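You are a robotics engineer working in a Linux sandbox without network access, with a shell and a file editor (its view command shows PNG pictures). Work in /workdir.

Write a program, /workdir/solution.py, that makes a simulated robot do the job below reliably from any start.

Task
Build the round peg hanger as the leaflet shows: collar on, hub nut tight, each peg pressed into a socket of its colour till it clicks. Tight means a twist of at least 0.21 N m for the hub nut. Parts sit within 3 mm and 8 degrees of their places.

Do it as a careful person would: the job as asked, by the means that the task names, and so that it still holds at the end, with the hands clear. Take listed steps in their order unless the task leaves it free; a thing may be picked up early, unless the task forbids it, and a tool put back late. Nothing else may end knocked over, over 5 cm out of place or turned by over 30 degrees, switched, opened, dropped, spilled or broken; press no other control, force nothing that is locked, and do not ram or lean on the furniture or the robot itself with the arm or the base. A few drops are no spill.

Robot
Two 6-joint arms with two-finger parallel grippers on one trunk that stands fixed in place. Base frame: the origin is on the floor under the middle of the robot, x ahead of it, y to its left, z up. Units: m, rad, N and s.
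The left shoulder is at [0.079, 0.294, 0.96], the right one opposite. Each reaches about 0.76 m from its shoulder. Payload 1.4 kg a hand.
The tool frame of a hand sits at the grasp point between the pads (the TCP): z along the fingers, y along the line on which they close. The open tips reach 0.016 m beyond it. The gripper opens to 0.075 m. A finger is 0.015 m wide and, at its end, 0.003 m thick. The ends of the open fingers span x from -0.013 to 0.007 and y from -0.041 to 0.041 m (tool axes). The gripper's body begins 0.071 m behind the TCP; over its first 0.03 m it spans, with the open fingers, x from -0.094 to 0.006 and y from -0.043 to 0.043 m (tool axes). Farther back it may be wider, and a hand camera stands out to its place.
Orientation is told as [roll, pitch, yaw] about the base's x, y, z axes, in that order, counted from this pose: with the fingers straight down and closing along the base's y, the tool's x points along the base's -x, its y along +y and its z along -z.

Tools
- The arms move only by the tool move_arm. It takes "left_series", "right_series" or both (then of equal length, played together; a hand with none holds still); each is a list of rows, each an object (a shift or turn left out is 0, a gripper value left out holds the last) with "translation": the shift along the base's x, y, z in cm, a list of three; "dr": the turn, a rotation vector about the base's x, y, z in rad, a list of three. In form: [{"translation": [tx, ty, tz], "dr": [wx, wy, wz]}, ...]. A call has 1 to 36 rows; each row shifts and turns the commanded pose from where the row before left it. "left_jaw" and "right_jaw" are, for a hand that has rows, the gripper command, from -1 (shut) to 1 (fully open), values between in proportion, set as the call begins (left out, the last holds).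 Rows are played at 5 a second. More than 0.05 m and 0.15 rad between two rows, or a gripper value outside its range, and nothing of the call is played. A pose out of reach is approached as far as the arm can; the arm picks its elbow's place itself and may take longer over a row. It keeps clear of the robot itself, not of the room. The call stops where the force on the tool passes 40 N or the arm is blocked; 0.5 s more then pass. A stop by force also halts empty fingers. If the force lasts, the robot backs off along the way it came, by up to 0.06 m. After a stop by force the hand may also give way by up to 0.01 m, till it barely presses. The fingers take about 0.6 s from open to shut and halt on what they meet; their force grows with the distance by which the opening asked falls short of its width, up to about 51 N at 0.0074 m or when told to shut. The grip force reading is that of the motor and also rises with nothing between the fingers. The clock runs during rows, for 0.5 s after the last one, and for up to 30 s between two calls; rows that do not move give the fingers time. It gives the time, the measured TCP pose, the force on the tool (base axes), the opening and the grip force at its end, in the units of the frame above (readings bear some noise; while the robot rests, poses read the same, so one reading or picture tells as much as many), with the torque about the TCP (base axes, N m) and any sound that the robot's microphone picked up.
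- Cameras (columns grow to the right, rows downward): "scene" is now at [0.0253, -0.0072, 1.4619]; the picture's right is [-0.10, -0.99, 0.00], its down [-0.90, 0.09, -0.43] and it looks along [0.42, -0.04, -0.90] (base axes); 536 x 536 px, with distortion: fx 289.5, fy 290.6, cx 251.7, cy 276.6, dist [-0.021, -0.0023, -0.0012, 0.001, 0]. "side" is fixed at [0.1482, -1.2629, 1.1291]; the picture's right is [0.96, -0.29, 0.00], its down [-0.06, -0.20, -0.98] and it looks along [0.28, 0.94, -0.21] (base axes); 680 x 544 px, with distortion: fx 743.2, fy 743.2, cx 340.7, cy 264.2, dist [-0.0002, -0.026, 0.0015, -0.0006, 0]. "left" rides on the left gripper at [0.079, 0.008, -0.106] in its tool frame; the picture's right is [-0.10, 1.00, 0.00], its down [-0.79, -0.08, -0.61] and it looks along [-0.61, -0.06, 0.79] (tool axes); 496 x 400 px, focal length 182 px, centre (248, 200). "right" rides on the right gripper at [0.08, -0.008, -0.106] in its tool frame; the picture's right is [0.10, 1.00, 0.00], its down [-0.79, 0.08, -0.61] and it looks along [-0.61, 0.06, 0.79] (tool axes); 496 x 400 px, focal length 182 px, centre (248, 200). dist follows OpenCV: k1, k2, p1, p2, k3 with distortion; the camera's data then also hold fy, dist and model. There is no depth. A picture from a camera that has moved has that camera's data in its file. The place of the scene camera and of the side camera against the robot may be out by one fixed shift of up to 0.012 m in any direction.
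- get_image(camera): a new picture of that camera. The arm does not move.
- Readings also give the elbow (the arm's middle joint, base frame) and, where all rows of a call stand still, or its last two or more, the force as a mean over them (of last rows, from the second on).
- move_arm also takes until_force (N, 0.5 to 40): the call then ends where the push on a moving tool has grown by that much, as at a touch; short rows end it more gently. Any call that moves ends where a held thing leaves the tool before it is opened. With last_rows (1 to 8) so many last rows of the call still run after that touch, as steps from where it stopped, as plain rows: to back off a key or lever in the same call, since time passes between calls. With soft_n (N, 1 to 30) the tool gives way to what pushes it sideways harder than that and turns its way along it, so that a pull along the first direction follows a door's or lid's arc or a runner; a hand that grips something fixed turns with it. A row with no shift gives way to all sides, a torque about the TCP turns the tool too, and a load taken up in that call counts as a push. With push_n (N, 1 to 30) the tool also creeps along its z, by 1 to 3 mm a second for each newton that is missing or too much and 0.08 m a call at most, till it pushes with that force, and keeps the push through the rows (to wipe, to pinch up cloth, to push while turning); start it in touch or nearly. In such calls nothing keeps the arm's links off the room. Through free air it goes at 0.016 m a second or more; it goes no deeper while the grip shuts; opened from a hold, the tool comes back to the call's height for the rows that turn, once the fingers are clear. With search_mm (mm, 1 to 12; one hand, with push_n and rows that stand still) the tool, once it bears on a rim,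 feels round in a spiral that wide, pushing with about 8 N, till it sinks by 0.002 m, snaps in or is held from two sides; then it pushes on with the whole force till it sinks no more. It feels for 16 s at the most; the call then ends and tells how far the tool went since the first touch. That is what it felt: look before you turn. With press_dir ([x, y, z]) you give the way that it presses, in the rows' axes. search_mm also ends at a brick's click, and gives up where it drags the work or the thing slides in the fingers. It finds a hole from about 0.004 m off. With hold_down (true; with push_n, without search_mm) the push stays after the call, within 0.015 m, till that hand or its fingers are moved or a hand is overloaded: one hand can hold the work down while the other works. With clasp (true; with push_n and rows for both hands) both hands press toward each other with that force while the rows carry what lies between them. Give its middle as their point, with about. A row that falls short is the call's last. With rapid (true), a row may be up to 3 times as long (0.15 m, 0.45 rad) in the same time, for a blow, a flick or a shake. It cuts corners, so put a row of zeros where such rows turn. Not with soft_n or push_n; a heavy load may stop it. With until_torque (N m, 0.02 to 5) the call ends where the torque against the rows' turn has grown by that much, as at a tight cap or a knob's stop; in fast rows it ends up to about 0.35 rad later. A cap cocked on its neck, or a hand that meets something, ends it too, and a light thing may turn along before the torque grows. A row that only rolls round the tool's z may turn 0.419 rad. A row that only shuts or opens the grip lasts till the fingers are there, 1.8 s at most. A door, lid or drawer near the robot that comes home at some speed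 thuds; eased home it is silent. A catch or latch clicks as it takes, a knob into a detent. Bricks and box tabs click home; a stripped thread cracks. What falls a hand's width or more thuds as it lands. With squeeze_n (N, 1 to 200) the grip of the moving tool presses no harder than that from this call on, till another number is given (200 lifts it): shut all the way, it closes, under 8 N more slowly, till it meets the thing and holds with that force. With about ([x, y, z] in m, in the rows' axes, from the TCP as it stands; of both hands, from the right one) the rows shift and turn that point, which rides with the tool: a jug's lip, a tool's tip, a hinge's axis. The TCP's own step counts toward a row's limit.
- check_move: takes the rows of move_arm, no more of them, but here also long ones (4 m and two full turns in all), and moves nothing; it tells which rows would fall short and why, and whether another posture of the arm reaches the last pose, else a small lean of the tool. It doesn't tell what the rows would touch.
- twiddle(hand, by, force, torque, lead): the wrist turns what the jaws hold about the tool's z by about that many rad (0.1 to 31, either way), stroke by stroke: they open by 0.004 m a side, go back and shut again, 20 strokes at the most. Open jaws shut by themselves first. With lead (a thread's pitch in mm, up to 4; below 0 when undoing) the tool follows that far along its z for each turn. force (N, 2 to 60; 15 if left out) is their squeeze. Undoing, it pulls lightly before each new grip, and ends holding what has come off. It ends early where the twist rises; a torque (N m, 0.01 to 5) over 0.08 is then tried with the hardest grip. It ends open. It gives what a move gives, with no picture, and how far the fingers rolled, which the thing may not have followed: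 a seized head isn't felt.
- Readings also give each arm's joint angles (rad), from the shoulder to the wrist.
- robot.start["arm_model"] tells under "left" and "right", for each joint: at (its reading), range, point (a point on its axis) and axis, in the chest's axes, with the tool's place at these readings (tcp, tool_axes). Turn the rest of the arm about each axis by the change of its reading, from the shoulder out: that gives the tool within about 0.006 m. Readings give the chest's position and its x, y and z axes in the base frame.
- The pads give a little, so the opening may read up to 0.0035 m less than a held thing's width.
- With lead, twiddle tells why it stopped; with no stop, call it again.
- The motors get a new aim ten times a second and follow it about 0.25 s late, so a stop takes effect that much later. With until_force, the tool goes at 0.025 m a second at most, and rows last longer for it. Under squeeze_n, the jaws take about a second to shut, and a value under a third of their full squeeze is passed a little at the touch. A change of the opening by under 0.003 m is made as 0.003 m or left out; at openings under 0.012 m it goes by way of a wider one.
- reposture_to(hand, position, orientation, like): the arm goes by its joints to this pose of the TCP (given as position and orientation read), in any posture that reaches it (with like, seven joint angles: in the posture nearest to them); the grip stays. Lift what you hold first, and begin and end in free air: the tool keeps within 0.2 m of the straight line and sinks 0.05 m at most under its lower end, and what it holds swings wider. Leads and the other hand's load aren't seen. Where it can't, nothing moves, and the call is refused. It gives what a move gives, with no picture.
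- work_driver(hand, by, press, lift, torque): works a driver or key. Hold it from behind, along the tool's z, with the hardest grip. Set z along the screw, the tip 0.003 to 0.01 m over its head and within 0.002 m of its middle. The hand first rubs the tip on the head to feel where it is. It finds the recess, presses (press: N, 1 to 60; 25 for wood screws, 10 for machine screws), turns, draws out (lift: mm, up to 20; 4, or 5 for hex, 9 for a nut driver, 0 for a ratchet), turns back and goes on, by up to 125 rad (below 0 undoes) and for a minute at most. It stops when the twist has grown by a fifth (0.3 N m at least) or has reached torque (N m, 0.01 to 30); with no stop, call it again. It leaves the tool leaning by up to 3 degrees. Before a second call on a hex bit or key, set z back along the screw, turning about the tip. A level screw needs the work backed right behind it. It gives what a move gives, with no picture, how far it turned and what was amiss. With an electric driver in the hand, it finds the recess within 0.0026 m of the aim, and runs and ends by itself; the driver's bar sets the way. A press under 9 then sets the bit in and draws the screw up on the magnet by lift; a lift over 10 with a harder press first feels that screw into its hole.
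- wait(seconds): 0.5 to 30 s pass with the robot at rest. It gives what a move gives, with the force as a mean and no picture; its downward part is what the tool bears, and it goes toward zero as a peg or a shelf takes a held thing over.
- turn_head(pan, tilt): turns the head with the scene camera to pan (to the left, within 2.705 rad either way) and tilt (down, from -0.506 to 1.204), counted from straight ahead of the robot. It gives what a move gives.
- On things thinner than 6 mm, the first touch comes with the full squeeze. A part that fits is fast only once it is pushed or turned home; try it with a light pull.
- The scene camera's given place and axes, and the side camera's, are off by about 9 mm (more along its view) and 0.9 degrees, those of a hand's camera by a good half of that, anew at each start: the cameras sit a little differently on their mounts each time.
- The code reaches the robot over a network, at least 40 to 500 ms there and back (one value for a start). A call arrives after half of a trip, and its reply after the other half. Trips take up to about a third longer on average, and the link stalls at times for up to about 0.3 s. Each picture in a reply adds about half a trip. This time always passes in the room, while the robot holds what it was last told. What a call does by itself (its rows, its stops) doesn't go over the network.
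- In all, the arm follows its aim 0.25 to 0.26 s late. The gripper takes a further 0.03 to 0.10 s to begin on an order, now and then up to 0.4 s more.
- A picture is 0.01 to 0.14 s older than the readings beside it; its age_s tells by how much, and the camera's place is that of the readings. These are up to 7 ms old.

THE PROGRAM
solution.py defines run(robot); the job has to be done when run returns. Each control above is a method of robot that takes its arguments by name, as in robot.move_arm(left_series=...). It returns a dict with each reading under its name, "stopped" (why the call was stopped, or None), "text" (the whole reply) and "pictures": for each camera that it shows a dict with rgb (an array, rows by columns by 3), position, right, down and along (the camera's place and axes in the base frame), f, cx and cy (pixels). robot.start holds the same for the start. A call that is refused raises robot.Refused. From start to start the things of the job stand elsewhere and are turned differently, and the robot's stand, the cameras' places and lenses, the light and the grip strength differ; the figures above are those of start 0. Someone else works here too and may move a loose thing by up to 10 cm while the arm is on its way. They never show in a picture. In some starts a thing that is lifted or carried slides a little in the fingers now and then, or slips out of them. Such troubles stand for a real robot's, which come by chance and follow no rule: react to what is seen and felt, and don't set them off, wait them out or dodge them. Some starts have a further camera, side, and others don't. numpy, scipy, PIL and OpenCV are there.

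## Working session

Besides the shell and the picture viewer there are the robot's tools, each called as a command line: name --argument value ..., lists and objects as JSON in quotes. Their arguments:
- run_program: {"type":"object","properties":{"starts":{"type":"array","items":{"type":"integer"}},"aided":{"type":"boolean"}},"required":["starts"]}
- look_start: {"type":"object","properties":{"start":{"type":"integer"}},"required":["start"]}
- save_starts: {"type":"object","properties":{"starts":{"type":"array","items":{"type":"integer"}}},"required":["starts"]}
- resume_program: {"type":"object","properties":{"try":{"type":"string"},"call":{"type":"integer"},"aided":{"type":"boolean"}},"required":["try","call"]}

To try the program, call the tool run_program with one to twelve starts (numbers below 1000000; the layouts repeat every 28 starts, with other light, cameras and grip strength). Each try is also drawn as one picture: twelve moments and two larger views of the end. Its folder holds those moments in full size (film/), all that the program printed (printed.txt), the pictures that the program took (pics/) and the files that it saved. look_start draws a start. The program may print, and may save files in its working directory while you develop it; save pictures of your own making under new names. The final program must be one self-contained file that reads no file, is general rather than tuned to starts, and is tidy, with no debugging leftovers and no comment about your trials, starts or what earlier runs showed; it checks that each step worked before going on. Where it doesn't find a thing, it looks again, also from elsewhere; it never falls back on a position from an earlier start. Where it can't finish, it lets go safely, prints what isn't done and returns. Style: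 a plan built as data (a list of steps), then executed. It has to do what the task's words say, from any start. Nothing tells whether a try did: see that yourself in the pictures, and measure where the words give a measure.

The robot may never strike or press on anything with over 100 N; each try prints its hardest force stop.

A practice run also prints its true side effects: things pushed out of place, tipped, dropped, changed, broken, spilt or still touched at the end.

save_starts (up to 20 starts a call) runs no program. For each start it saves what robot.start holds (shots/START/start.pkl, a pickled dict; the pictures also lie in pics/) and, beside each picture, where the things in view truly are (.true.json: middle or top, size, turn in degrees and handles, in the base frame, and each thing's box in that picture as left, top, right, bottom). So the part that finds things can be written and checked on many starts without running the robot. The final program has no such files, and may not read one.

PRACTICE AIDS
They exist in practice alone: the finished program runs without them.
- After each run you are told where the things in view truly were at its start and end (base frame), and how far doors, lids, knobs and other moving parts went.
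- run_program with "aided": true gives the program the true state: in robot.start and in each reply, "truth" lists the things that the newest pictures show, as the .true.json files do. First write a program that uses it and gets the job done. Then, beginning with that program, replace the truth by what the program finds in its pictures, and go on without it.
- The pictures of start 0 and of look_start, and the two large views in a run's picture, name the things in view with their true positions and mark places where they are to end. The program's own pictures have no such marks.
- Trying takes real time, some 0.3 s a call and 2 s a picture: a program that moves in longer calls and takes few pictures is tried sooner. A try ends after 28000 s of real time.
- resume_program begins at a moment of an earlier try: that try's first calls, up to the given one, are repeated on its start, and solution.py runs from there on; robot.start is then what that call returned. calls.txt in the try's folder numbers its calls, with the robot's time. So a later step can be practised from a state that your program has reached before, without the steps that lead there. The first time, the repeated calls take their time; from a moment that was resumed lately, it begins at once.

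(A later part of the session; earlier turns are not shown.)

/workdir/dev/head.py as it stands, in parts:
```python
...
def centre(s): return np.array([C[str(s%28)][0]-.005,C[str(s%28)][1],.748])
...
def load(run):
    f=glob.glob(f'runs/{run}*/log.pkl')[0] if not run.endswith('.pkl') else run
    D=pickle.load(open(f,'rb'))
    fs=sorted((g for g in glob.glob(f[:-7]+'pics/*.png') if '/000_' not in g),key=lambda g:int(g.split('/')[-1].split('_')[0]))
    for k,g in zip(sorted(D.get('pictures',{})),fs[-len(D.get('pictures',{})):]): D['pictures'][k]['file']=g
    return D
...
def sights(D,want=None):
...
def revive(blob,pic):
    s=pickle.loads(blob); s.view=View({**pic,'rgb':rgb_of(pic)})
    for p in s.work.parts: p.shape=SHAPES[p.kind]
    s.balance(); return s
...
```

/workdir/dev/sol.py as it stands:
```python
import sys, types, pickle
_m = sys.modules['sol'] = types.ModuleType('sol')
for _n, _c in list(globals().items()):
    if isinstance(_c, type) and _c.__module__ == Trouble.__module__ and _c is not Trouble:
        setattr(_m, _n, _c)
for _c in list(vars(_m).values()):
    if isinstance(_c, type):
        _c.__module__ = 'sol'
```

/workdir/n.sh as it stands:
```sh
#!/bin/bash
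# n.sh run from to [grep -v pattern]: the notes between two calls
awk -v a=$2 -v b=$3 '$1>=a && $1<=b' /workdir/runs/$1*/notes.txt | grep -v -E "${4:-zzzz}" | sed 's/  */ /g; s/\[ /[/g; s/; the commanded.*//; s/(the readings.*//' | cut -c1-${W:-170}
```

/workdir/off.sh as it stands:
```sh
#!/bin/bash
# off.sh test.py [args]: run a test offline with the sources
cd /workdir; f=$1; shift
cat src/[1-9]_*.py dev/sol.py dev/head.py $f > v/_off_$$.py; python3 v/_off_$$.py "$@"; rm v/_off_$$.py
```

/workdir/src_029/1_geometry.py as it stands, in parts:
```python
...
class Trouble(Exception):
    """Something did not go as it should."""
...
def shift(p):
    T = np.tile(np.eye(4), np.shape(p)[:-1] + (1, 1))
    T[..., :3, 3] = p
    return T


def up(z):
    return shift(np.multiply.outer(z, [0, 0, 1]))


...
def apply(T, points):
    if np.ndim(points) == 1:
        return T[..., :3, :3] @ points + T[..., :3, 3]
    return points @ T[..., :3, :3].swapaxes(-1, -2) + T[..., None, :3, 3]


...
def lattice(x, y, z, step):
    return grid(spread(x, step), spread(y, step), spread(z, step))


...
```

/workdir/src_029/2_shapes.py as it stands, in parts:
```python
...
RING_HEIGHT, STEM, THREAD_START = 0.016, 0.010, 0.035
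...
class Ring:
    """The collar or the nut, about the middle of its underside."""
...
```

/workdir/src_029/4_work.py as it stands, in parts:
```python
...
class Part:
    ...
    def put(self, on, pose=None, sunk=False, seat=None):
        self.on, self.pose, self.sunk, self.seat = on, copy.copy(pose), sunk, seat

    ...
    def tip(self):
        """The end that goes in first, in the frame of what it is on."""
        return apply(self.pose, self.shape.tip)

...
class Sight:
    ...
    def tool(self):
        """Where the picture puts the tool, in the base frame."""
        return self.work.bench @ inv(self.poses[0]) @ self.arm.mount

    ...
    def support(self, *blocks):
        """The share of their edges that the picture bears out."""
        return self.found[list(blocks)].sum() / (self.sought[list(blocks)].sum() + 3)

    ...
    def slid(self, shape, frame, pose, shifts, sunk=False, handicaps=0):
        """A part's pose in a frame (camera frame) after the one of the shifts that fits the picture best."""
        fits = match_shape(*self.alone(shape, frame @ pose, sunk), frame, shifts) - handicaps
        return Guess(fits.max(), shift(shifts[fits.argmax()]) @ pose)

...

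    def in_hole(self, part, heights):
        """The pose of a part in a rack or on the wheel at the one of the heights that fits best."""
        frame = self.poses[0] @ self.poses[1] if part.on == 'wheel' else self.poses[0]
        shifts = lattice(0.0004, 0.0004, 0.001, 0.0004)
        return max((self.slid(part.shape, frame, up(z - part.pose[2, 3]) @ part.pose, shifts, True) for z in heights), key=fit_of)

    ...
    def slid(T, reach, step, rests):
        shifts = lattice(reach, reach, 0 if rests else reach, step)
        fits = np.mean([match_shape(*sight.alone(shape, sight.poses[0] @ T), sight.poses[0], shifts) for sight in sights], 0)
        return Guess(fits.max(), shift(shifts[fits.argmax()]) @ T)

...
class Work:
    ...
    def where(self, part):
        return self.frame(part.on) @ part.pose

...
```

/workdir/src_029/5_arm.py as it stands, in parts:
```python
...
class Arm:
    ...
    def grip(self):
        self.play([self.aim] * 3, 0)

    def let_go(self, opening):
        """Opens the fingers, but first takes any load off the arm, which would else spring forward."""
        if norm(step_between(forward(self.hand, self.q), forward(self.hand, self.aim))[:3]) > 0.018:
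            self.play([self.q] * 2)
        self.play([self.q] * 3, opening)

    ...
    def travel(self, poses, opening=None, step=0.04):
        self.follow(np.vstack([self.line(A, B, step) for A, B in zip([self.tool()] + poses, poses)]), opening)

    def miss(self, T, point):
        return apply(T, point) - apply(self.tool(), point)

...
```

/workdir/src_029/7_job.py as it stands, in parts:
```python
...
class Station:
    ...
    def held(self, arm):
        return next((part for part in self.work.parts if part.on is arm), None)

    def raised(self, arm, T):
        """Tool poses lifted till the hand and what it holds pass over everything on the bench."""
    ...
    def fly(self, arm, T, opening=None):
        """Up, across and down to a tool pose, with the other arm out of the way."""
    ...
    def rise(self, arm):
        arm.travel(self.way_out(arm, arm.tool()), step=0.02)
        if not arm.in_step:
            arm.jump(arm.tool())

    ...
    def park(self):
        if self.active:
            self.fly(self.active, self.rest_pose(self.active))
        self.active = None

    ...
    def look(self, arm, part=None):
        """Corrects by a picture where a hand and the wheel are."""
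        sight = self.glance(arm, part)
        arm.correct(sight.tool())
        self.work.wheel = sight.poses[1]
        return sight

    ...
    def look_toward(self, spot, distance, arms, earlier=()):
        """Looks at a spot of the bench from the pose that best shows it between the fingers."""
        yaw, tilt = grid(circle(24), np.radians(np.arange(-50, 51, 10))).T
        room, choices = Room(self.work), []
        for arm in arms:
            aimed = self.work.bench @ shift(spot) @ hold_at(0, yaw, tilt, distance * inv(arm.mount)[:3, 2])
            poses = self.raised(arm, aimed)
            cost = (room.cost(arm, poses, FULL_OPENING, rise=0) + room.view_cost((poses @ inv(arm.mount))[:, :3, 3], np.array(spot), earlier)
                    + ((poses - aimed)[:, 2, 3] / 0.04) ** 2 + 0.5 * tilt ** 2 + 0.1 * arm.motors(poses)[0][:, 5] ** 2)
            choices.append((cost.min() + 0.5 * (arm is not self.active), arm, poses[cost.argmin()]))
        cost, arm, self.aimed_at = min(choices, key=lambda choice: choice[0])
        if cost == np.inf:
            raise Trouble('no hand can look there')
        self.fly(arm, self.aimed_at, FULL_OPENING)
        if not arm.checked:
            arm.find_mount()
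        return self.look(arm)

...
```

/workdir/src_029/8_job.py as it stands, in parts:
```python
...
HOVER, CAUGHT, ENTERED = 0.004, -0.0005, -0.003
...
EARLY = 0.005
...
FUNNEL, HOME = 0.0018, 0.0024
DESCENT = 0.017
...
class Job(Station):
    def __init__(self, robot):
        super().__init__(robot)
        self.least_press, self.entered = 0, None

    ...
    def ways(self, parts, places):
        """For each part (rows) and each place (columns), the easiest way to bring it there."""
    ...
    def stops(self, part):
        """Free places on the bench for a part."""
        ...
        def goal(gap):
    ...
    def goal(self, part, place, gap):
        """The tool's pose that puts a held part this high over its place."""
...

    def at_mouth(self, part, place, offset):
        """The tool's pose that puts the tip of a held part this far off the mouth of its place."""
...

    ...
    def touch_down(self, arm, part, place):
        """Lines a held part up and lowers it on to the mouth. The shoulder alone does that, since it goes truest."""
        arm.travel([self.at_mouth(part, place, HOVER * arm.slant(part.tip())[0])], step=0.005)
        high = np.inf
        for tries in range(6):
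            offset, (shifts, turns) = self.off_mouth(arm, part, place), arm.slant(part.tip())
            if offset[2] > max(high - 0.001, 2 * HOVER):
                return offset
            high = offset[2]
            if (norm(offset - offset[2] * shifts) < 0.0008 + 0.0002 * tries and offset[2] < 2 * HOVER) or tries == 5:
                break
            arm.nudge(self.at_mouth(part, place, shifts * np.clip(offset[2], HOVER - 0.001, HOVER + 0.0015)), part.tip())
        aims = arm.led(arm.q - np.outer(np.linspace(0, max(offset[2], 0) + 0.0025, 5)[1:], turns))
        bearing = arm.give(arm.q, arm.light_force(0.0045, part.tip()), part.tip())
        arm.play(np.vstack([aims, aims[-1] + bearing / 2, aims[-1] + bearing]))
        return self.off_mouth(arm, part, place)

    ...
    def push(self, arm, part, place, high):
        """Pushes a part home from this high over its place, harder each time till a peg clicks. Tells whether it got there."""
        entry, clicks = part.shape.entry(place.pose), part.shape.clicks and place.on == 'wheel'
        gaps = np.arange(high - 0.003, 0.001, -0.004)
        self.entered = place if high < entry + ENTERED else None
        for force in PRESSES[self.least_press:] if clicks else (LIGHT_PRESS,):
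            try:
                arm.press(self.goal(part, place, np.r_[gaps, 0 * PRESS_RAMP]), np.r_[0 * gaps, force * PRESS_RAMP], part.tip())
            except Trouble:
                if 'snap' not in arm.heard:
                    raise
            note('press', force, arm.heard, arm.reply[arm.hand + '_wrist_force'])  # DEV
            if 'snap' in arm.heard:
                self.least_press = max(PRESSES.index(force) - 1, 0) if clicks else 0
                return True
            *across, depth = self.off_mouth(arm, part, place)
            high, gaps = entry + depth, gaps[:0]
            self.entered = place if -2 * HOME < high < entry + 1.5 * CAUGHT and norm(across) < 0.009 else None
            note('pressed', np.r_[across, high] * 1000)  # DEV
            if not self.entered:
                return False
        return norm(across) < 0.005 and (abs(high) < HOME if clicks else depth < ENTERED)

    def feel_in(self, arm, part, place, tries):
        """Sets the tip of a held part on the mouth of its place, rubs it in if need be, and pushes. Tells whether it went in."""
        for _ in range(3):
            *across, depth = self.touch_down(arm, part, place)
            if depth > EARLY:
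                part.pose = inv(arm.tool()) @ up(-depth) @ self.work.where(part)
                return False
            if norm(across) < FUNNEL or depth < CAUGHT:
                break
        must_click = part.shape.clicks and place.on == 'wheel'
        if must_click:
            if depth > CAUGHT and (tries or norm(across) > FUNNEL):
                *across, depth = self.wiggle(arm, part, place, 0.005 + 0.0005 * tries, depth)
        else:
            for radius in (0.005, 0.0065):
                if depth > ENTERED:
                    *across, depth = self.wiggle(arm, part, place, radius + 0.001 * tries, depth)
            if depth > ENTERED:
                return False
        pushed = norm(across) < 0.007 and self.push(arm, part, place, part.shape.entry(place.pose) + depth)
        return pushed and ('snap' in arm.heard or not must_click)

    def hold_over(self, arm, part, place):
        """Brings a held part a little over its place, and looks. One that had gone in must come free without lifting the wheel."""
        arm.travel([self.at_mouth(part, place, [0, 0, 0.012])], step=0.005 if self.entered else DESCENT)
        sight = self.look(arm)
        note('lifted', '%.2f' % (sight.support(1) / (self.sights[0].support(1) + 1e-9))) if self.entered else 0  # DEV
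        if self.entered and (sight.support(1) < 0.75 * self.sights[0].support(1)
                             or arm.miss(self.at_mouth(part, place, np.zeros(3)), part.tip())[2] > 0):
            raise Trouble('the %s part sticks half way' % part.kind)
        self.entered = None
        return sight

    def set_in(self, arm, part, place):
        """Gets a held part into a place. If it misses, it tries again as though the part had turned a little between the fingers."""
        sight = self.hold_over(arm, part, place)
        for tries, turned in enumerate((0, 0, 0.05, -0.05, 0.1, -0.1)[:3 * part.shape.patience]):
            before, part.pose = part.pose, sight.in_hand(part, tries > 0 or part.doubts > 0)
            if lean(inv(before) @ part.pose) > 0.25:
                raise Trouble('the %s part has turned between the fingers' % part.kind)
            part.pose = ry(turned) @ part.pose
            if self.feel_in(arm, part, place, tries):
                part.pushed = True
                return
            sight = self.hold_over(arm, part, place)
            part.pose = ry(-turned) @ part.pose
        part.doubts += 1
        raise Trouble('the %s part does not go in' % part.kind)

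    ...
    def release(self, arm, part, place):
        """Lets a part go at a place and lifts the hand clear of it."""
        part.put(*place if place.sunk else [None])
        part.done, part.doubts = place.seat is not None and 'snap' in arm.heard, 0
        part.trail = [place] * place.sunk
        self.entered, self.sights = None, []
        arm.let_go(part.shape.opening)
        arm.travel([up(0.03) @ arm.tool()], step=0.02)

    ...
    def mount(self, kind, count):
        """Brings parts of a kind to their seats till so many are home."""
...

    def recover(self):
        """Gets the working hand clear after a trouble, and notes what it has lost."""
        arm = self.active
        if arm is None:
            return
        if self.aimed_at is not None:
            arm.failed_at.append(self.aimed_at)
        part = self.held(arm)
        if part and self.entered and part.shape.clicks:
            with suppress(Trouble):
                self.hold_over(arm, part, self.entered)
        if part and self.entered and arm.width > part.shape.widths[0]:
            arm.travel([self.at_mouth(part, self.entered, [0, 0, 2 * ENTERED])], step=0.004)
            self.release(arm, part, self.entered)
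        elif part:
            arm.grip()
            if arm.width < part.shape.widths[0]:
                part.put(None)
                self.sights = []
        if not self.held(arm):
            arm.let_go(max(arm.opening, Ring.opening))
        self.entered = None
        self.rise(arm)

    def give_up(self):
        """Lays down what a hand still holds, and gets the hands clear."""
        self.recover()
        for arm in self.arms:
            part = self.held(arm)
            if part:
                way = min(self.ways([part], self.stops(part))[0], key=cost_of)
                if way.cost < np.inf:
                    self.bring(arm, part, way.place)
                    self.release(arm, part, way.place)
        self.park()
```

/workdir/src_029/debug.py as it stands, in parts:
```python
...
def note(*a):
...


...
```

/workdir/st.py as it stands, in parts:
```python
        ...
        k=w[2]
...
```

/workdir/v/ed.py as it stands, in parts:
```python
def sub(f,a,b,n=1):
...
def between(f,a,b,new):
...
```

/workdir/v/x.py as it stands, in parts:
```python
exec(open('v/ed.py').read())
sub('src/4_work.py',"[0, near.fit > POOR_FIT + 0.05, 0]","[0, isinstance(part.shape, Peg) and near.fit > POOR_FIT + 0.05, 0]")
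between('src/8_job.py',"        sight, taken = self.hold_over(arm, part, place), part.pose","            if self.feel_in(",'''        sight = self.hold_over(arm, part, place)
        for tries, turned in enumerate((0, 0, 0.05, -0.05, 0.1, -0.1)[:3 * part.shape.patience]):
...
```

```bash
cd /workdir && ./n.sh 027_start519 583 600 | head -30; python3 st.py 029_start644 029_start665 029_start667 029_start695 029_start669 | cut -c1-170; grep -h -E 'limit at|TROUBLE' runs/029*/notes.txt | grep -v 'make out' | cut -c1-200; grep -l 'limit at' runs/029*/notes.txt
```

```text
584 753 look 0 [647 502] [661 631] jump [-1.2 -0.1 0.1] wheel [-14. -3.5 -10.5]
584 753 off [0.2 -0.5 2.5] lean [-0.1 -0.2]
586 755 look 0 [635 498] [655 635] jump [0.4 -0.1 0.9] wheel [-14. -3.4 -10.2]
586 755 off [0.6 -0.8 2.5] lean [-0.1 -0.3]
586 755 wiggle
588 760 look 0 [630 519] [642 632] jump [-0.7 -0.6 -0.6] wheel [-14. -3.5 -11.1]
588 760 off [-1.4 -1. 1.7] lean [-0. 0.2]
590 763 press 14.0 [-5.1, 2.0, 6.5]
591 763 look 0 [642 499] [658 625] jump [-0.5 -0.8 1.2] wheel [-14. -3.5 -10.6]
591 763 off [-2.4 -0.3 0.1] lean [0.1 0.2]
591 763 pressed [-2.4 -0.3 10.1]
593 765 look 0 [645 369] [662 627] jump [0. -0. -2.1] wheel [-14.6 -3.2 -4.9]
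593 765 in hand 0.73 0.71 [-7.5 2.1 165. ] aside 0.0
595 766 look 0 [625 482] [646 598] jump [0.8 2. -0. ] wheel [-14.5 -1.8 -8.3]
595 766 off [-5.1 -0.2 -0.4] lean [1.4 -0.2]
597 767 look 0 [630 488] [649 599] jump [-0.2 -0.4 0.2] wheel [-13.1 -1.9 -18.6]
597 767 off [-5.3 -0. -0.1] lean [0.9 -0.3]
599 768 look 0 [595 443] [620 594] jump [0.3 0.7 -0.6] wheel [-8.8 -2.1 -49. ]
599 768 off [-5.7 0.4 0.8] lean [-0.8 -0.6]
# 029_start644
 find0.92 find0.87
15 colR t30 c2.3>0 .(-0,-0,-2.6)W(-1,-1,-7.4) P3(-0,-0,-31.7)=-0.2  h-0.4/0.68 find0.90 find0.90
46 nutR t50 c1.2>1 ..(2,1,-0.1)W(1,-1,-3.4) P3(2,-1,-7.9)=0.6  h-0.2/0.74
223 whiR t35 c0.4>19 ..(0,-0,-0.7) P14S h0.8/0.69
247 whiR t40 c0.2>14 ..(1,0,-0.2) P14S h0.4/0.62
270 whiR t35 c0.1>18 (-2,-0,0.9).(-0,-0,-1.1) P14(0,0,-2.1)=7.9  P20S h2.8/0.62
297 whiL t35 c0.4>15 .(1,-1,-0.6) P14S h0.4/0.60
320 whiL t35 c0.1>16 (-2,3,0.0).(0,-0,-1.0) P14S h1.2/0.66
344 whiL t40 c0.8>17 (0,1,-1.0)(1,0,-1.9) P14S h2.0/0.56
366 redR t45 c0.9>2 ..(-2,-0,-0.6) P14S h0.4/0.57
391 redR t55 c0.7>11 .(1,-1,-0.9) P14(1,-0,-2.0)=8.  P20(1,-0,-2.3)=7.7  P26S h0.8/0.81
420 redL t30 c0.4>5 .(-1,1,-1.2) P20S h0.4/0.79
443 redL t25 c0.0>8 .(-0,-0,-1.7) P14S h1.2/0.80
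465 yelR t45 c7.2>3 ....(2,2,0.4)(2,0,0.5)(2,0,0.5).(2,0,0.5)(0,-1,0.5).(-1,-0,-0.3) P14S h-0.8/0.72
509 yelR t25 c0.0>12 .(-0,0,-0.8) P14S h1.2/0.78
531 yelR t20 c0.0>6 ..(1,0,-0.8) P14S h0.0/0.76
557 yelR t20 c0.0>9 .(0,0,-1.4) P14S h0.8/0.79
583 bluR t35 c4.6>13 ...(0,-0,-0.4) P14S h0.0/0.78
609 bluL t35 c1.3>4 (-3,2,0.7)(1,-1,0.8)(2,-1,-0.3)(2,-1,-0.2)(2,-1,0.4).(1,-1,-0.4) P14S h-0.4/0.79
642 bluR t20 c0.3>10 .(-1,-0,-1.2) P14S h0.8/0.68
665 bluL t20 c0.3>7 ..(1,-0,-0.9) P14S h1.2/0.68
# 029_start665
 find0.91 find0.89
16 colR t20 c1.8>0 ..(0,-0,-6.3) P3(-0,0,-31.6)=-0.1  h-0.8/0.49 find0.25 find0.08 find0.31 find0.68 find0.66
61 nutR t65 c15.9>None  find0.69 find0.70
84 nutR t45 c2.7>1 ..(0,-0,-4.8) P3(0,-0,-6.2)=2.3  h-2.2/0.72
216 whiR t25 c0.3>19 ..(0,-0,-0.9) P14S h0.8/0.56
242 whiL t35 c0.4>14 ..(0,-0,-0.9) P14(0,1,-6.3)=3.7  P20S h0.4/0.46
271 whiL t15 c0.0>15 ....(0,1,-1.1) P14S h0.8/0.49
299 whiR t15 c0.3>18 .(-0,-0,-1.4) P14S h1.6/0.50
322 whiR t5 c0.1>16 .(-0,-0,-1.7) P14S h1.2/0.62
344 whiR t5 c0.1>17 ..(-0,-1,-1.4) P14S h1.2/0.61
368 redR t25 c0.0>2 ..(1,0,0.0) P14S h2.0/0.74
392 redR t10 c0.1>11 .(0,-0,-1.8) P14S h-0.4/0.72
416 redL t5 c0.4>5 ..(0,1,-1.0) P14(0,-0,-5.8)=4.2  P20S h1.2/0.71
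443 redR t0 c1.1>8 ..(-1,-1,-1.9) P14S h1.2/0.76
468 yelR t20 c0.0>3 .(0,0,-0.8) P14S h0.8/0.64
490 yelR t20 c0.0>12 .(1,0,-1.1) P14S h1.2/0.70
512 yelR t0 c0.4>6 .(-0,-1,-1.1) P14S h0.8/0.73
533 yelR t5 c1.6>9 .(-1,-1,-1.5) P14S h1.2/0.71
555 bluR t20 c0.0>13 .(1,-0,-0.6) P14S h0.8/0.73
577 bluL t20 c0.3>4 .(1,-0,-1.2) P14S h2.0/0.73
601 bluR t5 c0.5>10 ...(-0,0,-2.0) P14S h-0.4/0.64
628 bluR t5 c1.4>7 .(-1,-0,-1.7) P14S h1.2/0.64
# 029_start667
 find0.83 find0.80
15 colR t40 c3.1>0 (-2,-2,0.5)...(2,2,0.5)..(-1,-1,-5.8) P3(-0,-0,-31.2)=0.3  h1.6/0.43 find0.06 find0.93 find0.87
60 nutR t10 c0.8>1 (-2,-0,0.1).(3,1,0.5)(-2,-1,0.4).(-0,-1,-5.2) P3(-0,-0,-8.3)=0.2  h-2.2/0.54
253 whiR t30 c0.4>19 .....(-0,0,-0.6) P14S h1.2/0.50
286 whiR t35 c0.1>14 ...(1,0,-0.8) P14S h0.0/0.44
311 whiR t30 c0.1>18 ....(-1,0,-1.2) P14S h2.8/0.38
339 whiL t35 c0.4>15 .....(-0,0,-0.5) P14S h2.0/0.45
370 whiL t35 c0.1>16 ....(-0,0,-0.9) P14S h3.2/0.46
398 whiL t40 c0.8>17 .(0,-0,-1.7) P14S h0.4/0.33
422 redR t45 c0.7>2 ...(-0,1,-0.4) P14S h0.0/0.72
449 redR t60 c0.9>11 ..(1,-0,-0.7) P14(1,0,-6.0)=4.  P20S h0.4/0.80
476 redL t25 c0.3>5 (-2,0,0.9).(0,0,-1.0) P14S h1.6/0.76
500 redL t25 c0.0>8 ....(1,-1,-0.7) P14S h0.8/0.79
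528 yelR t45 c6.8>3 ..(-0,0,0.4) P14S h1.6/0.60
555 yelR t25 c0.0>12 ..(1,1,-1.2) P14S h-0.4/0.73
579 yelR t20 c0.0>6 .(0,-0,-0.8) P14S h1.2/0.64
600 yelR t20 c0.0>9 ...(0,-1,-0.8) P14S h-0.8/0.70
625 bluR t30 c1.1>13 (0,1,0.7)(1,1,-0.4) P14S h-0.4/0.73
647 bluL t35 c1.3>4 ..(1,-0,-1.6) P14S h-0.4/0.81
672 bluR t20 c0.3>10 ....(0,-0,-0.7) P14S h0.8/0.58
701 bluL t20 c0.3>7 ...(0,1,-0.8) P14S h1.2/0.69
# 029_start695
 find0.75 find0.80
15 colR t40 c3.1>0 ...(-0,-0,-2.7)W(-0,-0,-7.2) P3(0,-0,-31.6)=-0.1  h0.4/0.46 find0.93 find0.89
53 nutR t10 c0.7>1 ..(-1,-0,-4.6) P3(-0,-0,-8.2)=0.3  h-0.2/0.58
236 whiR t30 c0.4>19 ..(2,0,-0.6) P14S h1.2/0.44
262 whiR t35 c0.1>14 ..(1,-0,-1.3) P14S h1.2/0.44
287 whiR t30 c0.1>18 .(-1,-1,-1.8) P14S h0.8/0.30
311 whiL t35 c0.5>15 ..(1,-0,-0.8) P14S h0.4/0.46
336 whiL t35 c0.1>16 ..(1,-1,-0.8) P14(0,0,-7.8)=2.2  P20S h1.2/0.43
362 whiL t40 c0.9>17 (-1,4,0.4).(-1,0,-1.1) P14S h3.2/0.45
387 redR t45 c0.7>2 .(0,-1,-0.5) P14(0,-0,-1.7)=8.3  P20S h10.8/0.34
413 redR t55 c0.6>11 ..(1,-0,-1.0) P14(1,-0,-2.3)=7.7  P20S h1.2/0.74
439 redL t25 c0.3>5 .(1,-2,-0.4)...(0,0,-0.8) P14S h0.8/0.76
470 redL t25 c0.0>8 ...(1,-1,-1.2) P14S h1.6/0.74
496 yelR t45 c6.8>3 ...(0,1,-0.5) P14S h1.2/0.66
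524 yelR t25 c0.0>12 .(1,0,-1.1) P14S h0.0/0.63
546 yelR t20 c0.0>6 ..(1,1,-0.7) P14S h1.2/0.66
570 yelR t20 c0.0>9 ..(0,0,-1.3) P14S h1.2/0.68
594 bluR t30 c1.1>13 (1,-0,-0.6)(1,-0,-0.6).(1,1,-0.9) P14S h0.4/0.70
620 bluL t35 c1.3>4 ..(1,-1,-0.7) P14S h1.2/0.79
645 bluR t20 c0.3>10 ..(1,-1,-1.6) P14S h0.0/0.59
671 bluL t20 c0.3>7 ...(1,-1,-1.0) P14S h1.2/0.69
# 029_start669
 find0.85 find0.81
16 colR t20 c1.6>0 ..(-1,-0,-6.1) P3(-0,-0,-31.3)=0.2  h-0.8/0.41 find0.75 find0.72
47 nutR t45 c6.5>None  find0.58 find0.57
72 nutR t30 c1.0>1 ..(-3,-0,-7.4) P3(-0,-1,-11.5)=-3.  h-0.2/0.68
237 whiR t35 c0.4>19 ...(0,0,-0.2) P14S h1.2/0.54
264 whiL t40 c0.6>14 ...(0,-1,-1.2) P14S h3.2/0.46
291 whiL t20 c0.0>15 ...(-1,1,-1.5) P14S h1.2/0.67
317 whiR t20 c0.3>18 ....(0,0,-1.2) P14S h3.2/0.68
345 whiR t10 c0.0>16 ....(-0,-0,-2.0) P14S h2.0/0.64
373 whiR t10 c0.0>17 ..(-1,-0,-1.6) P14S h2.0/0.63
396 redR t35 c0.1>2 ..(-0,1,-2.5) P14(0,1,-3.3)=6.7  P20S h-0.4/0.71
425 redR t15 c0.2>11 ....(-0,0,-1.1) P14S h1.2/0.66
453 redL t15 c0.3>5 .(-1,0,-1.2) P14S h0.8/0.75
477 redL t15 c1.0>8 (-1,3,0.1)...(0,-0,-0.8) P14S h-0.8/0.79
506 yelR t20 c0.3>3 ....(-1,-1,-0.3) P14S h0.0/0.64
536 yelR t20 c0.0>12 ..(1,0,-0.2) P14S h0.8/0.64
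560 yelR t5 c0.1>6 .(-1,-1,-1.0) P14S h0.8/0.71
582 yelR t20 c1.0>9 ..(-1,0,-1.8) P14S h1.2/0.70
607 bluR t20 c0.0>13 ...(0,-0,0.1) P14S h1.2/0.61
635 bluR t20 c0.0>4 ..(0,1,-0.4) P14S h0.0/0.63
659 bluR t10 c0.0>10 ...(-1,-0,-1.8) P14S h-0.8/0.59
685 bluL t20 c1.3>7 .(-0,1,-1.7) P14(-0,-0,-8.2)=1.8  P20S h0.0/0.70
554   856 reply move_arm {'heard': 'snap', 'stopped in row 9 (right hand)': 'the force on the tool passed its limit at 40 N (the readings are from after the stop); the commanded pose is now the measur
389   691 reply move_arm {'heard': 'snap', 'stopped in row 8 (right hand)': 'the force on the tool passed its limit at 40 N (the readings are from after the stop); the commanded pose is now the measur
runs/029_start644/notes.txt
runs/029_start665/notes.txt
```

```bash
cd /workdir && cat dev/head.py; cat > v/early.py <<'EOF'
import re,glob
for f in sorted(glob.glob('runs/02[5-9]*/notes.txt')):
    d=f.rsplit('/',1)[0]; last=None; hits=[]
    for l in open(f):
        w=re.sub(r'[\[\],]',' ',l).split()
        if len(w)<3: continue
        if w[2]=='off': last=(int(w[0]),float(w[5]))
        elif w[2] in('way','press','wiggle'): last=None
        elif w[2]=='in' and last and last[1]>5: hits.append(last); last=None
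    if not hits: continue
    D=load(d+'/log.pkl'); L=int(d.split('start')[1])
    for n,z in hits:
        b=[b for c,m,b in D['sights'] if m==n][-1]; s=revive(d,n,b) if revive.__code__.co_argcount==3 else None
        print(d,n,z)
EOF
```

```text
import pickle,json,time,glob,sys
from PIL import Image
np.set_printoptions(precision=2,suppress=True,linewidth=220)
C=json.load(open('dev/centres.json'))
def truth(s):
    T={}
    for f in glob.glob(f'shots/{s}/pics/*.true.json'):
        d=json.load(open(f))
        for t in (d if isinstance(d,list) else d.get('things',d)):
            if 'hub' in t['name']: T[t['name'][4:]]=np.array(t['centre'])
    return T
COL=[dict(r='red',b='blue',w='white',y='yellow')[c] for c in 'yyyrrrybbbrbwwwwww']
def centre(s): return np.array([C[str(s%28)][0]-.005,C[str(s%28)][1],.748])
def note(*a): print(*a)
def keep(s): pass
def load(run):
    f=glob.glob(f'runs/{run}*/log.pkl')[0] if not run.endswith('.pkl') else run
    D=pickle.load(open(f,'rb'))
    fs=sorted((g for g in glob.glob(f[:-7]+'pics/*.png') if '/000_' not in g),key=lambda g:int(g.split('/')[-1].split('_')[0]))
    for k,g in zip(sorted(D.get('pictures',{})),fs[-len(D.get('pictures',{})):]): D['pictures'][k]['file']=g
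    return D
def rgb_of(p): return cv2.imdecode(p['png'],1) if 'png' in p else np.array(Image.open(p['file']).convert('RGB'))
def picture(D,n):
    p=dict(D['pictures'][n]); p['rgb']=rgb_of(p); return p
def sights(D,want=None):
    out=[]
    for call,n,s in D['sights']:
        if want is not None and n not in want: continue
        s=pickle.loads(s); s.number=n
        for p in s.work.parts: p.shape=SHAPES[p.kind]
        if n in D['pictures']:
            s.view=View(picture(D,n)); s.balance()
            out.append(s)
    return out
def draw(s,scale=2,crop=None,edges=True):
    im=cv2.resize(np.clip(s.view.rgb,0,255).astype(np.uint8),None,fx=scale,fy=scale,interpolation=cv2.INTER_CUBIC)
    if edges:
        P,n,i,o,ow=s.paint().edges(2.5)
        for u,v in (s.view.pixels(P)+.5)*scale-.5: im[int(round(v)),int(round(u))]=(255,0,255)
    if crop is not None:
        l,t,r,b=[int(c*scale) for c in crop]; im=im[max(t,0):b,max(l,0):r]
    return im
def sheet(ims,out,cols):
    h=max(i.shape[0] for i in ims); w=max(i.shape[1] for i in ims)
    W=np.zeros((h*((len(ims)+cols-1)//cols),w*cols,3),np.uint8)
    for k,im in enumerate(ims): W[k//cols*h:k//cols*h+im.shape[0],k%cols*w:k%cols*w+im.shape[1]]=im
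    Image.fromarray(W).save(out)
def scatter(sets,xr,yr,title='',size=330,step=10,ystep=None):
    im=np.full((size,size,3),255,np.uint8)
    f=lambda x,y:(int((x-xr[0])/(xr[1]-xr[0])*size),int(size-(y-yr[0])/(yr[1]-yr[0])*size))
    ystep=ystep or step
    for x in np.arange(np.ceil(xr[0]/step),xr[1]/step)*step: cv2.line(im,f(x,yr[0]),f(x,yr[1]),(120,)*3 if abs(x)<1e-9 else (225,)*3)
    for y in np.arange(np.ceil(yr[0]/ystep),yr[1]/ystep)*ystep: cv2.line(im,f(xr[0],y),f(xr[1],y),(120,)*3 if abs(y)<1e-9 else (225,)*3)
    for (xs,ys),c in zip(sets,[(220,0,0),(0,0,220),(0,150,0),(200,120,0),(150,0,150),(0,150,150)]*3):
        for x,y in zip(xs,ys): cv2.circle(im,f(x,y),1,c,-1)
    cv2.putText(im,title,(4,14),0,.45,(0,0,0)); cv2.rectangle(im,(0,0),(size-1,size-1),(0,0,0))
    return im
def revive(blob,pic):
    s=pickle.loads(blob); s.view=View({**pic,'rgb':rgb_of(pic)})
    for p in s.work.parts: p.shape=SHAPES[p.kind]
    s.balance(); return s
class _R: pass
def job_at(D,L,call):
    """A Job with the work as the last sight up to this call has it."""
    r=_R(); r.start=pickle.load(open(f'shots/{L%28}/start.pkl','rb')); job=Job(r)
    s=pickle.loads([b for c,n,b in D['sights'] if c<=call][-1]); job.work=s.work
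    for p in s.work.parts: p.shape=SHAPES[p.kind]
    if s.arm is not None:
        s.arm.robot=r; job.arms=[s.arm if a.hand==s.arm.hand else a for a in job.arms]; job.active=s.arm
    return job
```

```bash
cd /workdir && cat > v/early.py <<'EOF'
import re
# how well does the picture tell "as held" from "10 mm lower"? over touch-down pictures where the belief was right, and at real early touches
for f in sorted(glob.glob('runs/02[7-9]*/notes.txt')):
    d=f.rsplit('/',1)[0]; last=None; hits=[]; offs=[]
    for l in open(f):
        w=re.sub(r'[\[\],]',' ',l).split()
        if len(w)<3: continue
        if w[2]=='off': last=(int(w[0]),float(w[5]))
        elif w[2] in('way','press','wiggle'): last=None
        elif w[2]=='in' and last and last[1]>5: hits.append(last); last=None
    if not hits: continue
    D=load(d+'/log.pkl'); L=int(d.split('start')[1])
    for n,z in hits:
        c,m,b=[e for e in D['sights'] if e[0]==n][-1]
        if m not in D['pictures']: print(d,n,'no pic'); continue
        s=revive(b,D['pictures'][m]); arm=s.arm; part=[p for p in s.work.parts if p.on is arm][0]
        lower=inv(arm.tool())@up(-z/1000)@s.work.where(part)
        fits=[s.slid(part.shape,arm.mount,pose,lattice(0.001,0.002,0.001,0.0005)).fit for pose in (part.pose,lower)]
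        e=None
        if m in D.get('truth',{}):
            sh=part.shape; T=shift(centre(L))@inv(s.poses[0])@arm.mount@part.pose
            mid=apply(T,[0,0,(sh.top-STEM)/2 if isinstance(sh,Peg) else .008]); t=min(D['truth'][m],key=lambda t:norm(np.array(t['centre'])-mid)); e=(np.array(t['centre'])-mid)*1000
        print(d,n,part.kind,z,np.array(fits),e)
EOF
./off.sh v/early.py
```

```text
runs/028_start546 489 red 10.9 [0.29 0.24] [0.3  0.55 0.04]
runs/028_start546 505 red 11.6 [0.24 0.04] [ 0.37  0.47 11.37]
runs/028_start546 521 red 9.6 [-0.05 -0.06] [ 0.51  1.07 23.17]
runs/028_start546 537 red 10.3 [0.07 0.11] [ 0.73  0.09 32.55]
runs/028_start546 553 red 8.5 [0.15 0.19] [-4.27  1.02 44.12]
runs/028_start553 581 yellow 10.9 [0.43 0.62] [ -1.16  -0.61 -10.15]
runs/028_start555 433 red 8.1 [0.63 0.7 ] [-3.24 -0.41 -9.59]
runs/029_start648 314 white 11.8 [0.44 0.19] [0.04 1.23 0.19]
```

```bash
cd /workdir && cat > /tmp/e1.py <<'EOF'
exec(open('v/ed.py').read())
f='src/8_job.py'
sub(f,"self.least_press, self.entered = 0, None","# The place that the held part has touched and not yet come free of, and whether it has gone in there.\n        self.touched, self.entered, self.least_press = None, False, 0")
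sub(f,"""            if offset[2] > max(high - 0.001, 2 * HOVER):
                return offset
            high = offset[2]
            if (norm(offset - offset[2] * shifts) < 0.0008 + 0.0002 * tries and offset[2] < 2 * HOVER) or tries == 5:
                break
""","""            lined_up = norm(offset - offset[2] * shifts) < 0.0008 + 0.0002 * tries and offset[2] < 2 * HOVER
            if lined_up or offset[2] > max(high - 0.001, 2 * HOVER) or tries == 5:
                break
            high = offset[2]
""")
sub(f,"        self.entered = place if high < entry + ENTERED else None\n","        self.touched, self.entered = place, high < entry + ENTERED\n")
sub(f,"self.entered = place if -2 * HOME < high < entry + 1.5 * CAUGHT and norm(across) < 0.009 else None","self.entered = -2 * HOME < high < entry + 1.5 * CAUGHT and norm(across) < 0.009")
sub(f,"""        for _ in range(3):
            *across, depth = self.touch_down(arm, part, place)
            if depth > EARLY:
                part.pose = inv(arm.tool()) @ up(-depth) @ self.work.where(part)
                return False
""","""        self.touched = place
        for _ in range(3):
            *across, depth = self.touch_down(arm, part, place)
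            if 'snap' in arm.heard:
                return True
            if depth > EARLY:
                part.pose = self.sights[0].likelier(part, inv(arm.tool()) @ up(-depth) @ self.work.where(part))
                return False
""")
between(f,"    def hold_over(","    def set_in(",'''    def hold_over(self, arm, part, place):
        """Brings a held part a little over its place, and looks. One that has touched must come free without lifting the wheel."""
        arm.travel([self.at_mouth(part, place, [0, 0, 0.012])], step=0.005 if self.touched else DESCENT)
        sight = self.look(arm)
        note('lifted', '%.2f' % (sight.support(1) / (self.sights[0].support(1) + 1e-9))) if self.touched else 0  # DEV
        if self.touched and ((place.on == 'wheel' and sight.support(1) < 0.82 * self.sights[0].support(1))
                             or arm.miss(self.at_mouth(part, place, np.zeros(3)), part.tip())[2] > 0):
            raise Trouble('the %s part sticks half way' % part.kind)
        self.touched, self.entered = None, False
        return sight

''')
sub(f,"        self.entered, self.sights = None, []\n","        self.touched, self.entered, self.sights = None, False, []\n")
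between(f,"    def recover(","    def give_up(",'''    def recover(self):
        """Gets the working hand clear after a trouble, and notes what it has lost. A part that sticks in its place is left there."""
        arm = self.active
        if arm is None:
            return
        if self.aimed_at is not None:
            arm.failed_at.append(self.aimed_at)
        part = self.held(arm)
        if part and self.touched and (part.shape.clicks or not self.entered):
            with suppress(Trouble):
                self.hold_over(arm, part, self.touched)
        if part and self.touched and arm.width > part.shape.widths[0]:
            with suppress(Trouble):
                arm.travel([self.at_mouth(part, self.touched, [0, 0, 2 * ENTERED])], step=0.004)
            self.release(arm, part, self.touched)
        elif part:
            arm.grip()
            if arm.width < part.shape.widths[0]:
                part.put(None)
                self.sights = []
        if not self.held(arm):
            arm.let_go(max(arm.opening, Ring.opening))
        self.touched, self.entered = None, False
        self.rise(arm)

''')
s=open(f).read()
i=s.index("    def give_up(")
s=s[:i]+'''    def give_up(self):
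        """Lays down what a hand still holds, and gets the hands clear."""
        self.recover()
        part = self.held(self.active) if self.active else None
        if part:
            _, arm, _, _, _, place = min(self.ways([part], [stop for stop in self.stops(part) if not stop.sunk])[0], key=cost_of)
            if place:
                self.fly(arm, self.raised(arm, self.goal(part, place, 0)))
                with suppress(Trouble):
                    self.look(arm)
                arm.travel([self.goal(part, place, 0)], step=0.01)
                self.release(arm, part, place)
        self.park()

'''
open(f,'w').write(s)
f='src/4_work.py'
sub(f,"    def in_hole(self",'''    def likelier(self, part, pose):
        """A held part's pose or another one, whichever fits better."""
        return max((part.pose, pose), key=lambda T: self.slid(part.shape, self.arm.mount, T, lattice(0.001, 0.002, 0.001, 0.0005)).fit)

    def in_hole(self''')
EOF
python3 /tmp/e1.py && grep -n "entered\|touched" src/*.py dev/*.py | cut -c1-160; cat v/ed.py; cat build.sh
```

```text
src/8_job.py:29:        # The place that the held part has touched and not yet come free of, and whether it has gone in there.
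src/8_job.py:30:        self.touched, self.entered, self.least_press = None, False, 0
src/8_job.py:186:        self.touched, self.entered = place, high < entry + ENTERED
src/8_job.py:199:            self.entered = -2 * HOME < high < entry + 1.5 * CAUGHT and norm(across) < 0.009
src/8_job.py:201:            if not self.entered:
src/8_job.py:207:        self.touched = place
src/8_job.py:231:        """Brings a held part a little over its place, and looks. One that has touched must come free without lifting the wheel."""
src/8_job.py:232:        arm.travel([self.at_mouth(part, place, [0, 0, 0.012])], step=0.005 if self.touched else DESCENT)
src/8_job.py:234:        note('lifted', '%.2f' % (sight.support(1) / (self.sights[0].support(1) + 1e-9))) if self.touched else 0  # DEV
src/8_job.py:235:        if self.touched and ((place.on == 'wheel' and sight.support(1) < 0.82 * self.sights[0].support(1))
src/8_job.py:238:        self.touched, self.entered = None, False
src/8_job.py:274:        self.touched, self.entered, self.sights = None, False, []
src/8_job.py:423:        if part and self.touched and (part.shape.clicks or not self.entered):
src/8_job.py:425:                self.hold_over(arm, part, self.touched)
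src/8_job.py:426:        if part and self.touched and arm.width > part.shape.widths[0]:
src/8_job.py:428:                arm.travel([self.at_mouth(part, self.touched, [0, 0, 2 * ENTERED])], step=0.004)
src/8_job.py:429:            self.release(arm, part, self.touched)
src/8_job.py:437:        self.touched, self.entered = None, False
def sub(f,a,b,n=1):
    s=open(f).read(); assert s.count(a)>=1,(f,a); open(f,'w').write(s.replace(a,b) if n==0 else s.replace(a,b,n))
def between(f,a,b,new):
    s=open(f).read(); i=s.index(a); j=s.index(b,i+1) if b else len(s); open(f,'w').write(s[:i]+new+s[j:])
#!/bin/bash
# build.sh [extra files]: dev build;  build.sh final: the tidy file
cd /workdir
if [ "$1" = final ]; then cat src/[1-9]_*.py | grep -v '# DEV$' > solution.py
else cat src/[1-9]_*.py "$@" dev/sol.py src/debug.py > solution.py; fi
python3 -m py_compile solution.py && wc -l solution.py
```

```bash
cd /workdir && cat > /tmp/e2.py <<'EOF'
exec(open('v/ed.py').read())
f='src/8_job.py'
s=open(f).read()
i=s.index("    def give_up(")
s=s[:i]+'''    def give_up(self):
        """Lays down what a hand still holds, and gets the hands clear."""
        self.recover()
        for part in filter(None, map(self.held, self.arms)):
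            way = min(self.ways([part], [stop for stop in self.stops(part) if not stop.sunk])[0], key=cost_of)
            if way.cost < np.inf:
                self.fly(way.arm, self.raised(way.arm, self.goal(part, way.place, 0)))
                with suppress(Trouble):
                    self.look(way.arm)
                way.arm.travel([self.goal(part, way.place, 0)], step=0.01)
                self.release(way.arm, part, way.place)
        self.park()

'''
open(f,'w').write(s)
f='src/7_job.py'
sub(f,"""        for arm in arms:
            aimed =""","""        for arm in itertools.filterfalse(self.held, arms):
            aimed =""")
EOF
python3 /tmp/e2.py && ./build.sh && cat src/debug.py dev/sol.py | head -90; cp -r src src_030
```

```text
1987 solution.py
import pickle, copy, time, sys
np.set_printoptions(precision=1, suppress=True, linewidth=250)
DBG = dict(calls=0, t=0.0, pics=0, sights=[], moves=[], lines=[], t0=time.time())


def note(*a):
    DBG['lines'].append('%3d %5.0f ' % (DBG['calls'], DBG['t']) + ' '.join(str(x) for x in a))


def keep(sight):
    view, sight.view = sight.view, None
    DBG['sights'].append((DBG['calls'], view.number, pickle.dumps(sight)))
    sight.view = view


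def _state(self):
    return {k: v for k, v in self.__dict__.items() if k not in ('robot', 'reply', 'sights')}


Arm.__getstate__ = _state
Job.__getstate__ = _state
_view_init = View.__init__


def _init(self, picture):
    _view_init(self, picture)
    self.number = picture.get('number')


View.__init__ = _init
DBG['pictures'] = {}


class Spy:
    def __init__(self, robot):
        self._r, self.start, self.Refused = robot, robot.start, robot.Refused

    def __getattr__(self, name):
        def call(**k):
            DBG['calls'] += 1
            r = getattr(self._r, name)(**k)
            DBG['t'] = r.get('t', DBG['t'])
            for p in (r.get('pictures') or {}).values():
                p['number'] = DBG['calls']
                DBG['pictures'][DBG['calls']] = {a: b for a, b in p.items() if a != 'rgb'}
            if 'truth' in r:
                DBG.setdefault('truth', {})[DBG['calls']] = r['truth']
            extra = {a: b for a, b in r.items() if a not in self.start and 'mean force' not in a and a != 'taken' and a != 'stops so far' and 'allow a turn' not in a and a not in ('truth',)}
            if extra and name != 'check_move':
                note('reply', name, extra)
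            return r
        return call


_play = Arm.play


def _logged(self, aims, opening=None, check=False):
    q0, a0 = self.q.copy(), self.aim.copy()
    try:
        _play(self, aims, opening, check)
    finally:
        DBG['moves'].append(dict(call=DBG['calls'], hand=self.hand, q0=q0, a0=a0, aims=np.array(aims), q=self.q.copy(), width=self.width, who=sys._getframe(1).f_code.co_name,
                                 lag=self.lag.copy(), force=self.reply[self.hand + '_wrist_force'], torque=self.reply[self.hand + '_ft_torque'], t=self.reply['t']))


Arm.play = _logged
_run = run


def run(robot):
    try:
        _run(Spy(robot))
    finally:
        open('notes.txt', 'w').write('\n'.join(DBG['lines']) + '\n')
        pickle.dump({k: v for k, v in DBG.items()}, open('log.pkl', 'wb'))
        print('calls', DBG['calls'], 'sim s', DBG['t'], 'real s', round(time.time() - DBG['t0']))
import sys, types, pickle
_m = sys.modules['sol'] = types.ModuleType('sol')
for _n, _c in list(globals().items()):
    if isinstance(_c, type) and _c.__module__ == Trouble.__module__ and _c is not Trouble:
        setattr(_m, _n, _c)
for _c in list(vars(_m).values()):
    if isinstance(_c, type):
        _c.__module__ = 'sol'
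```

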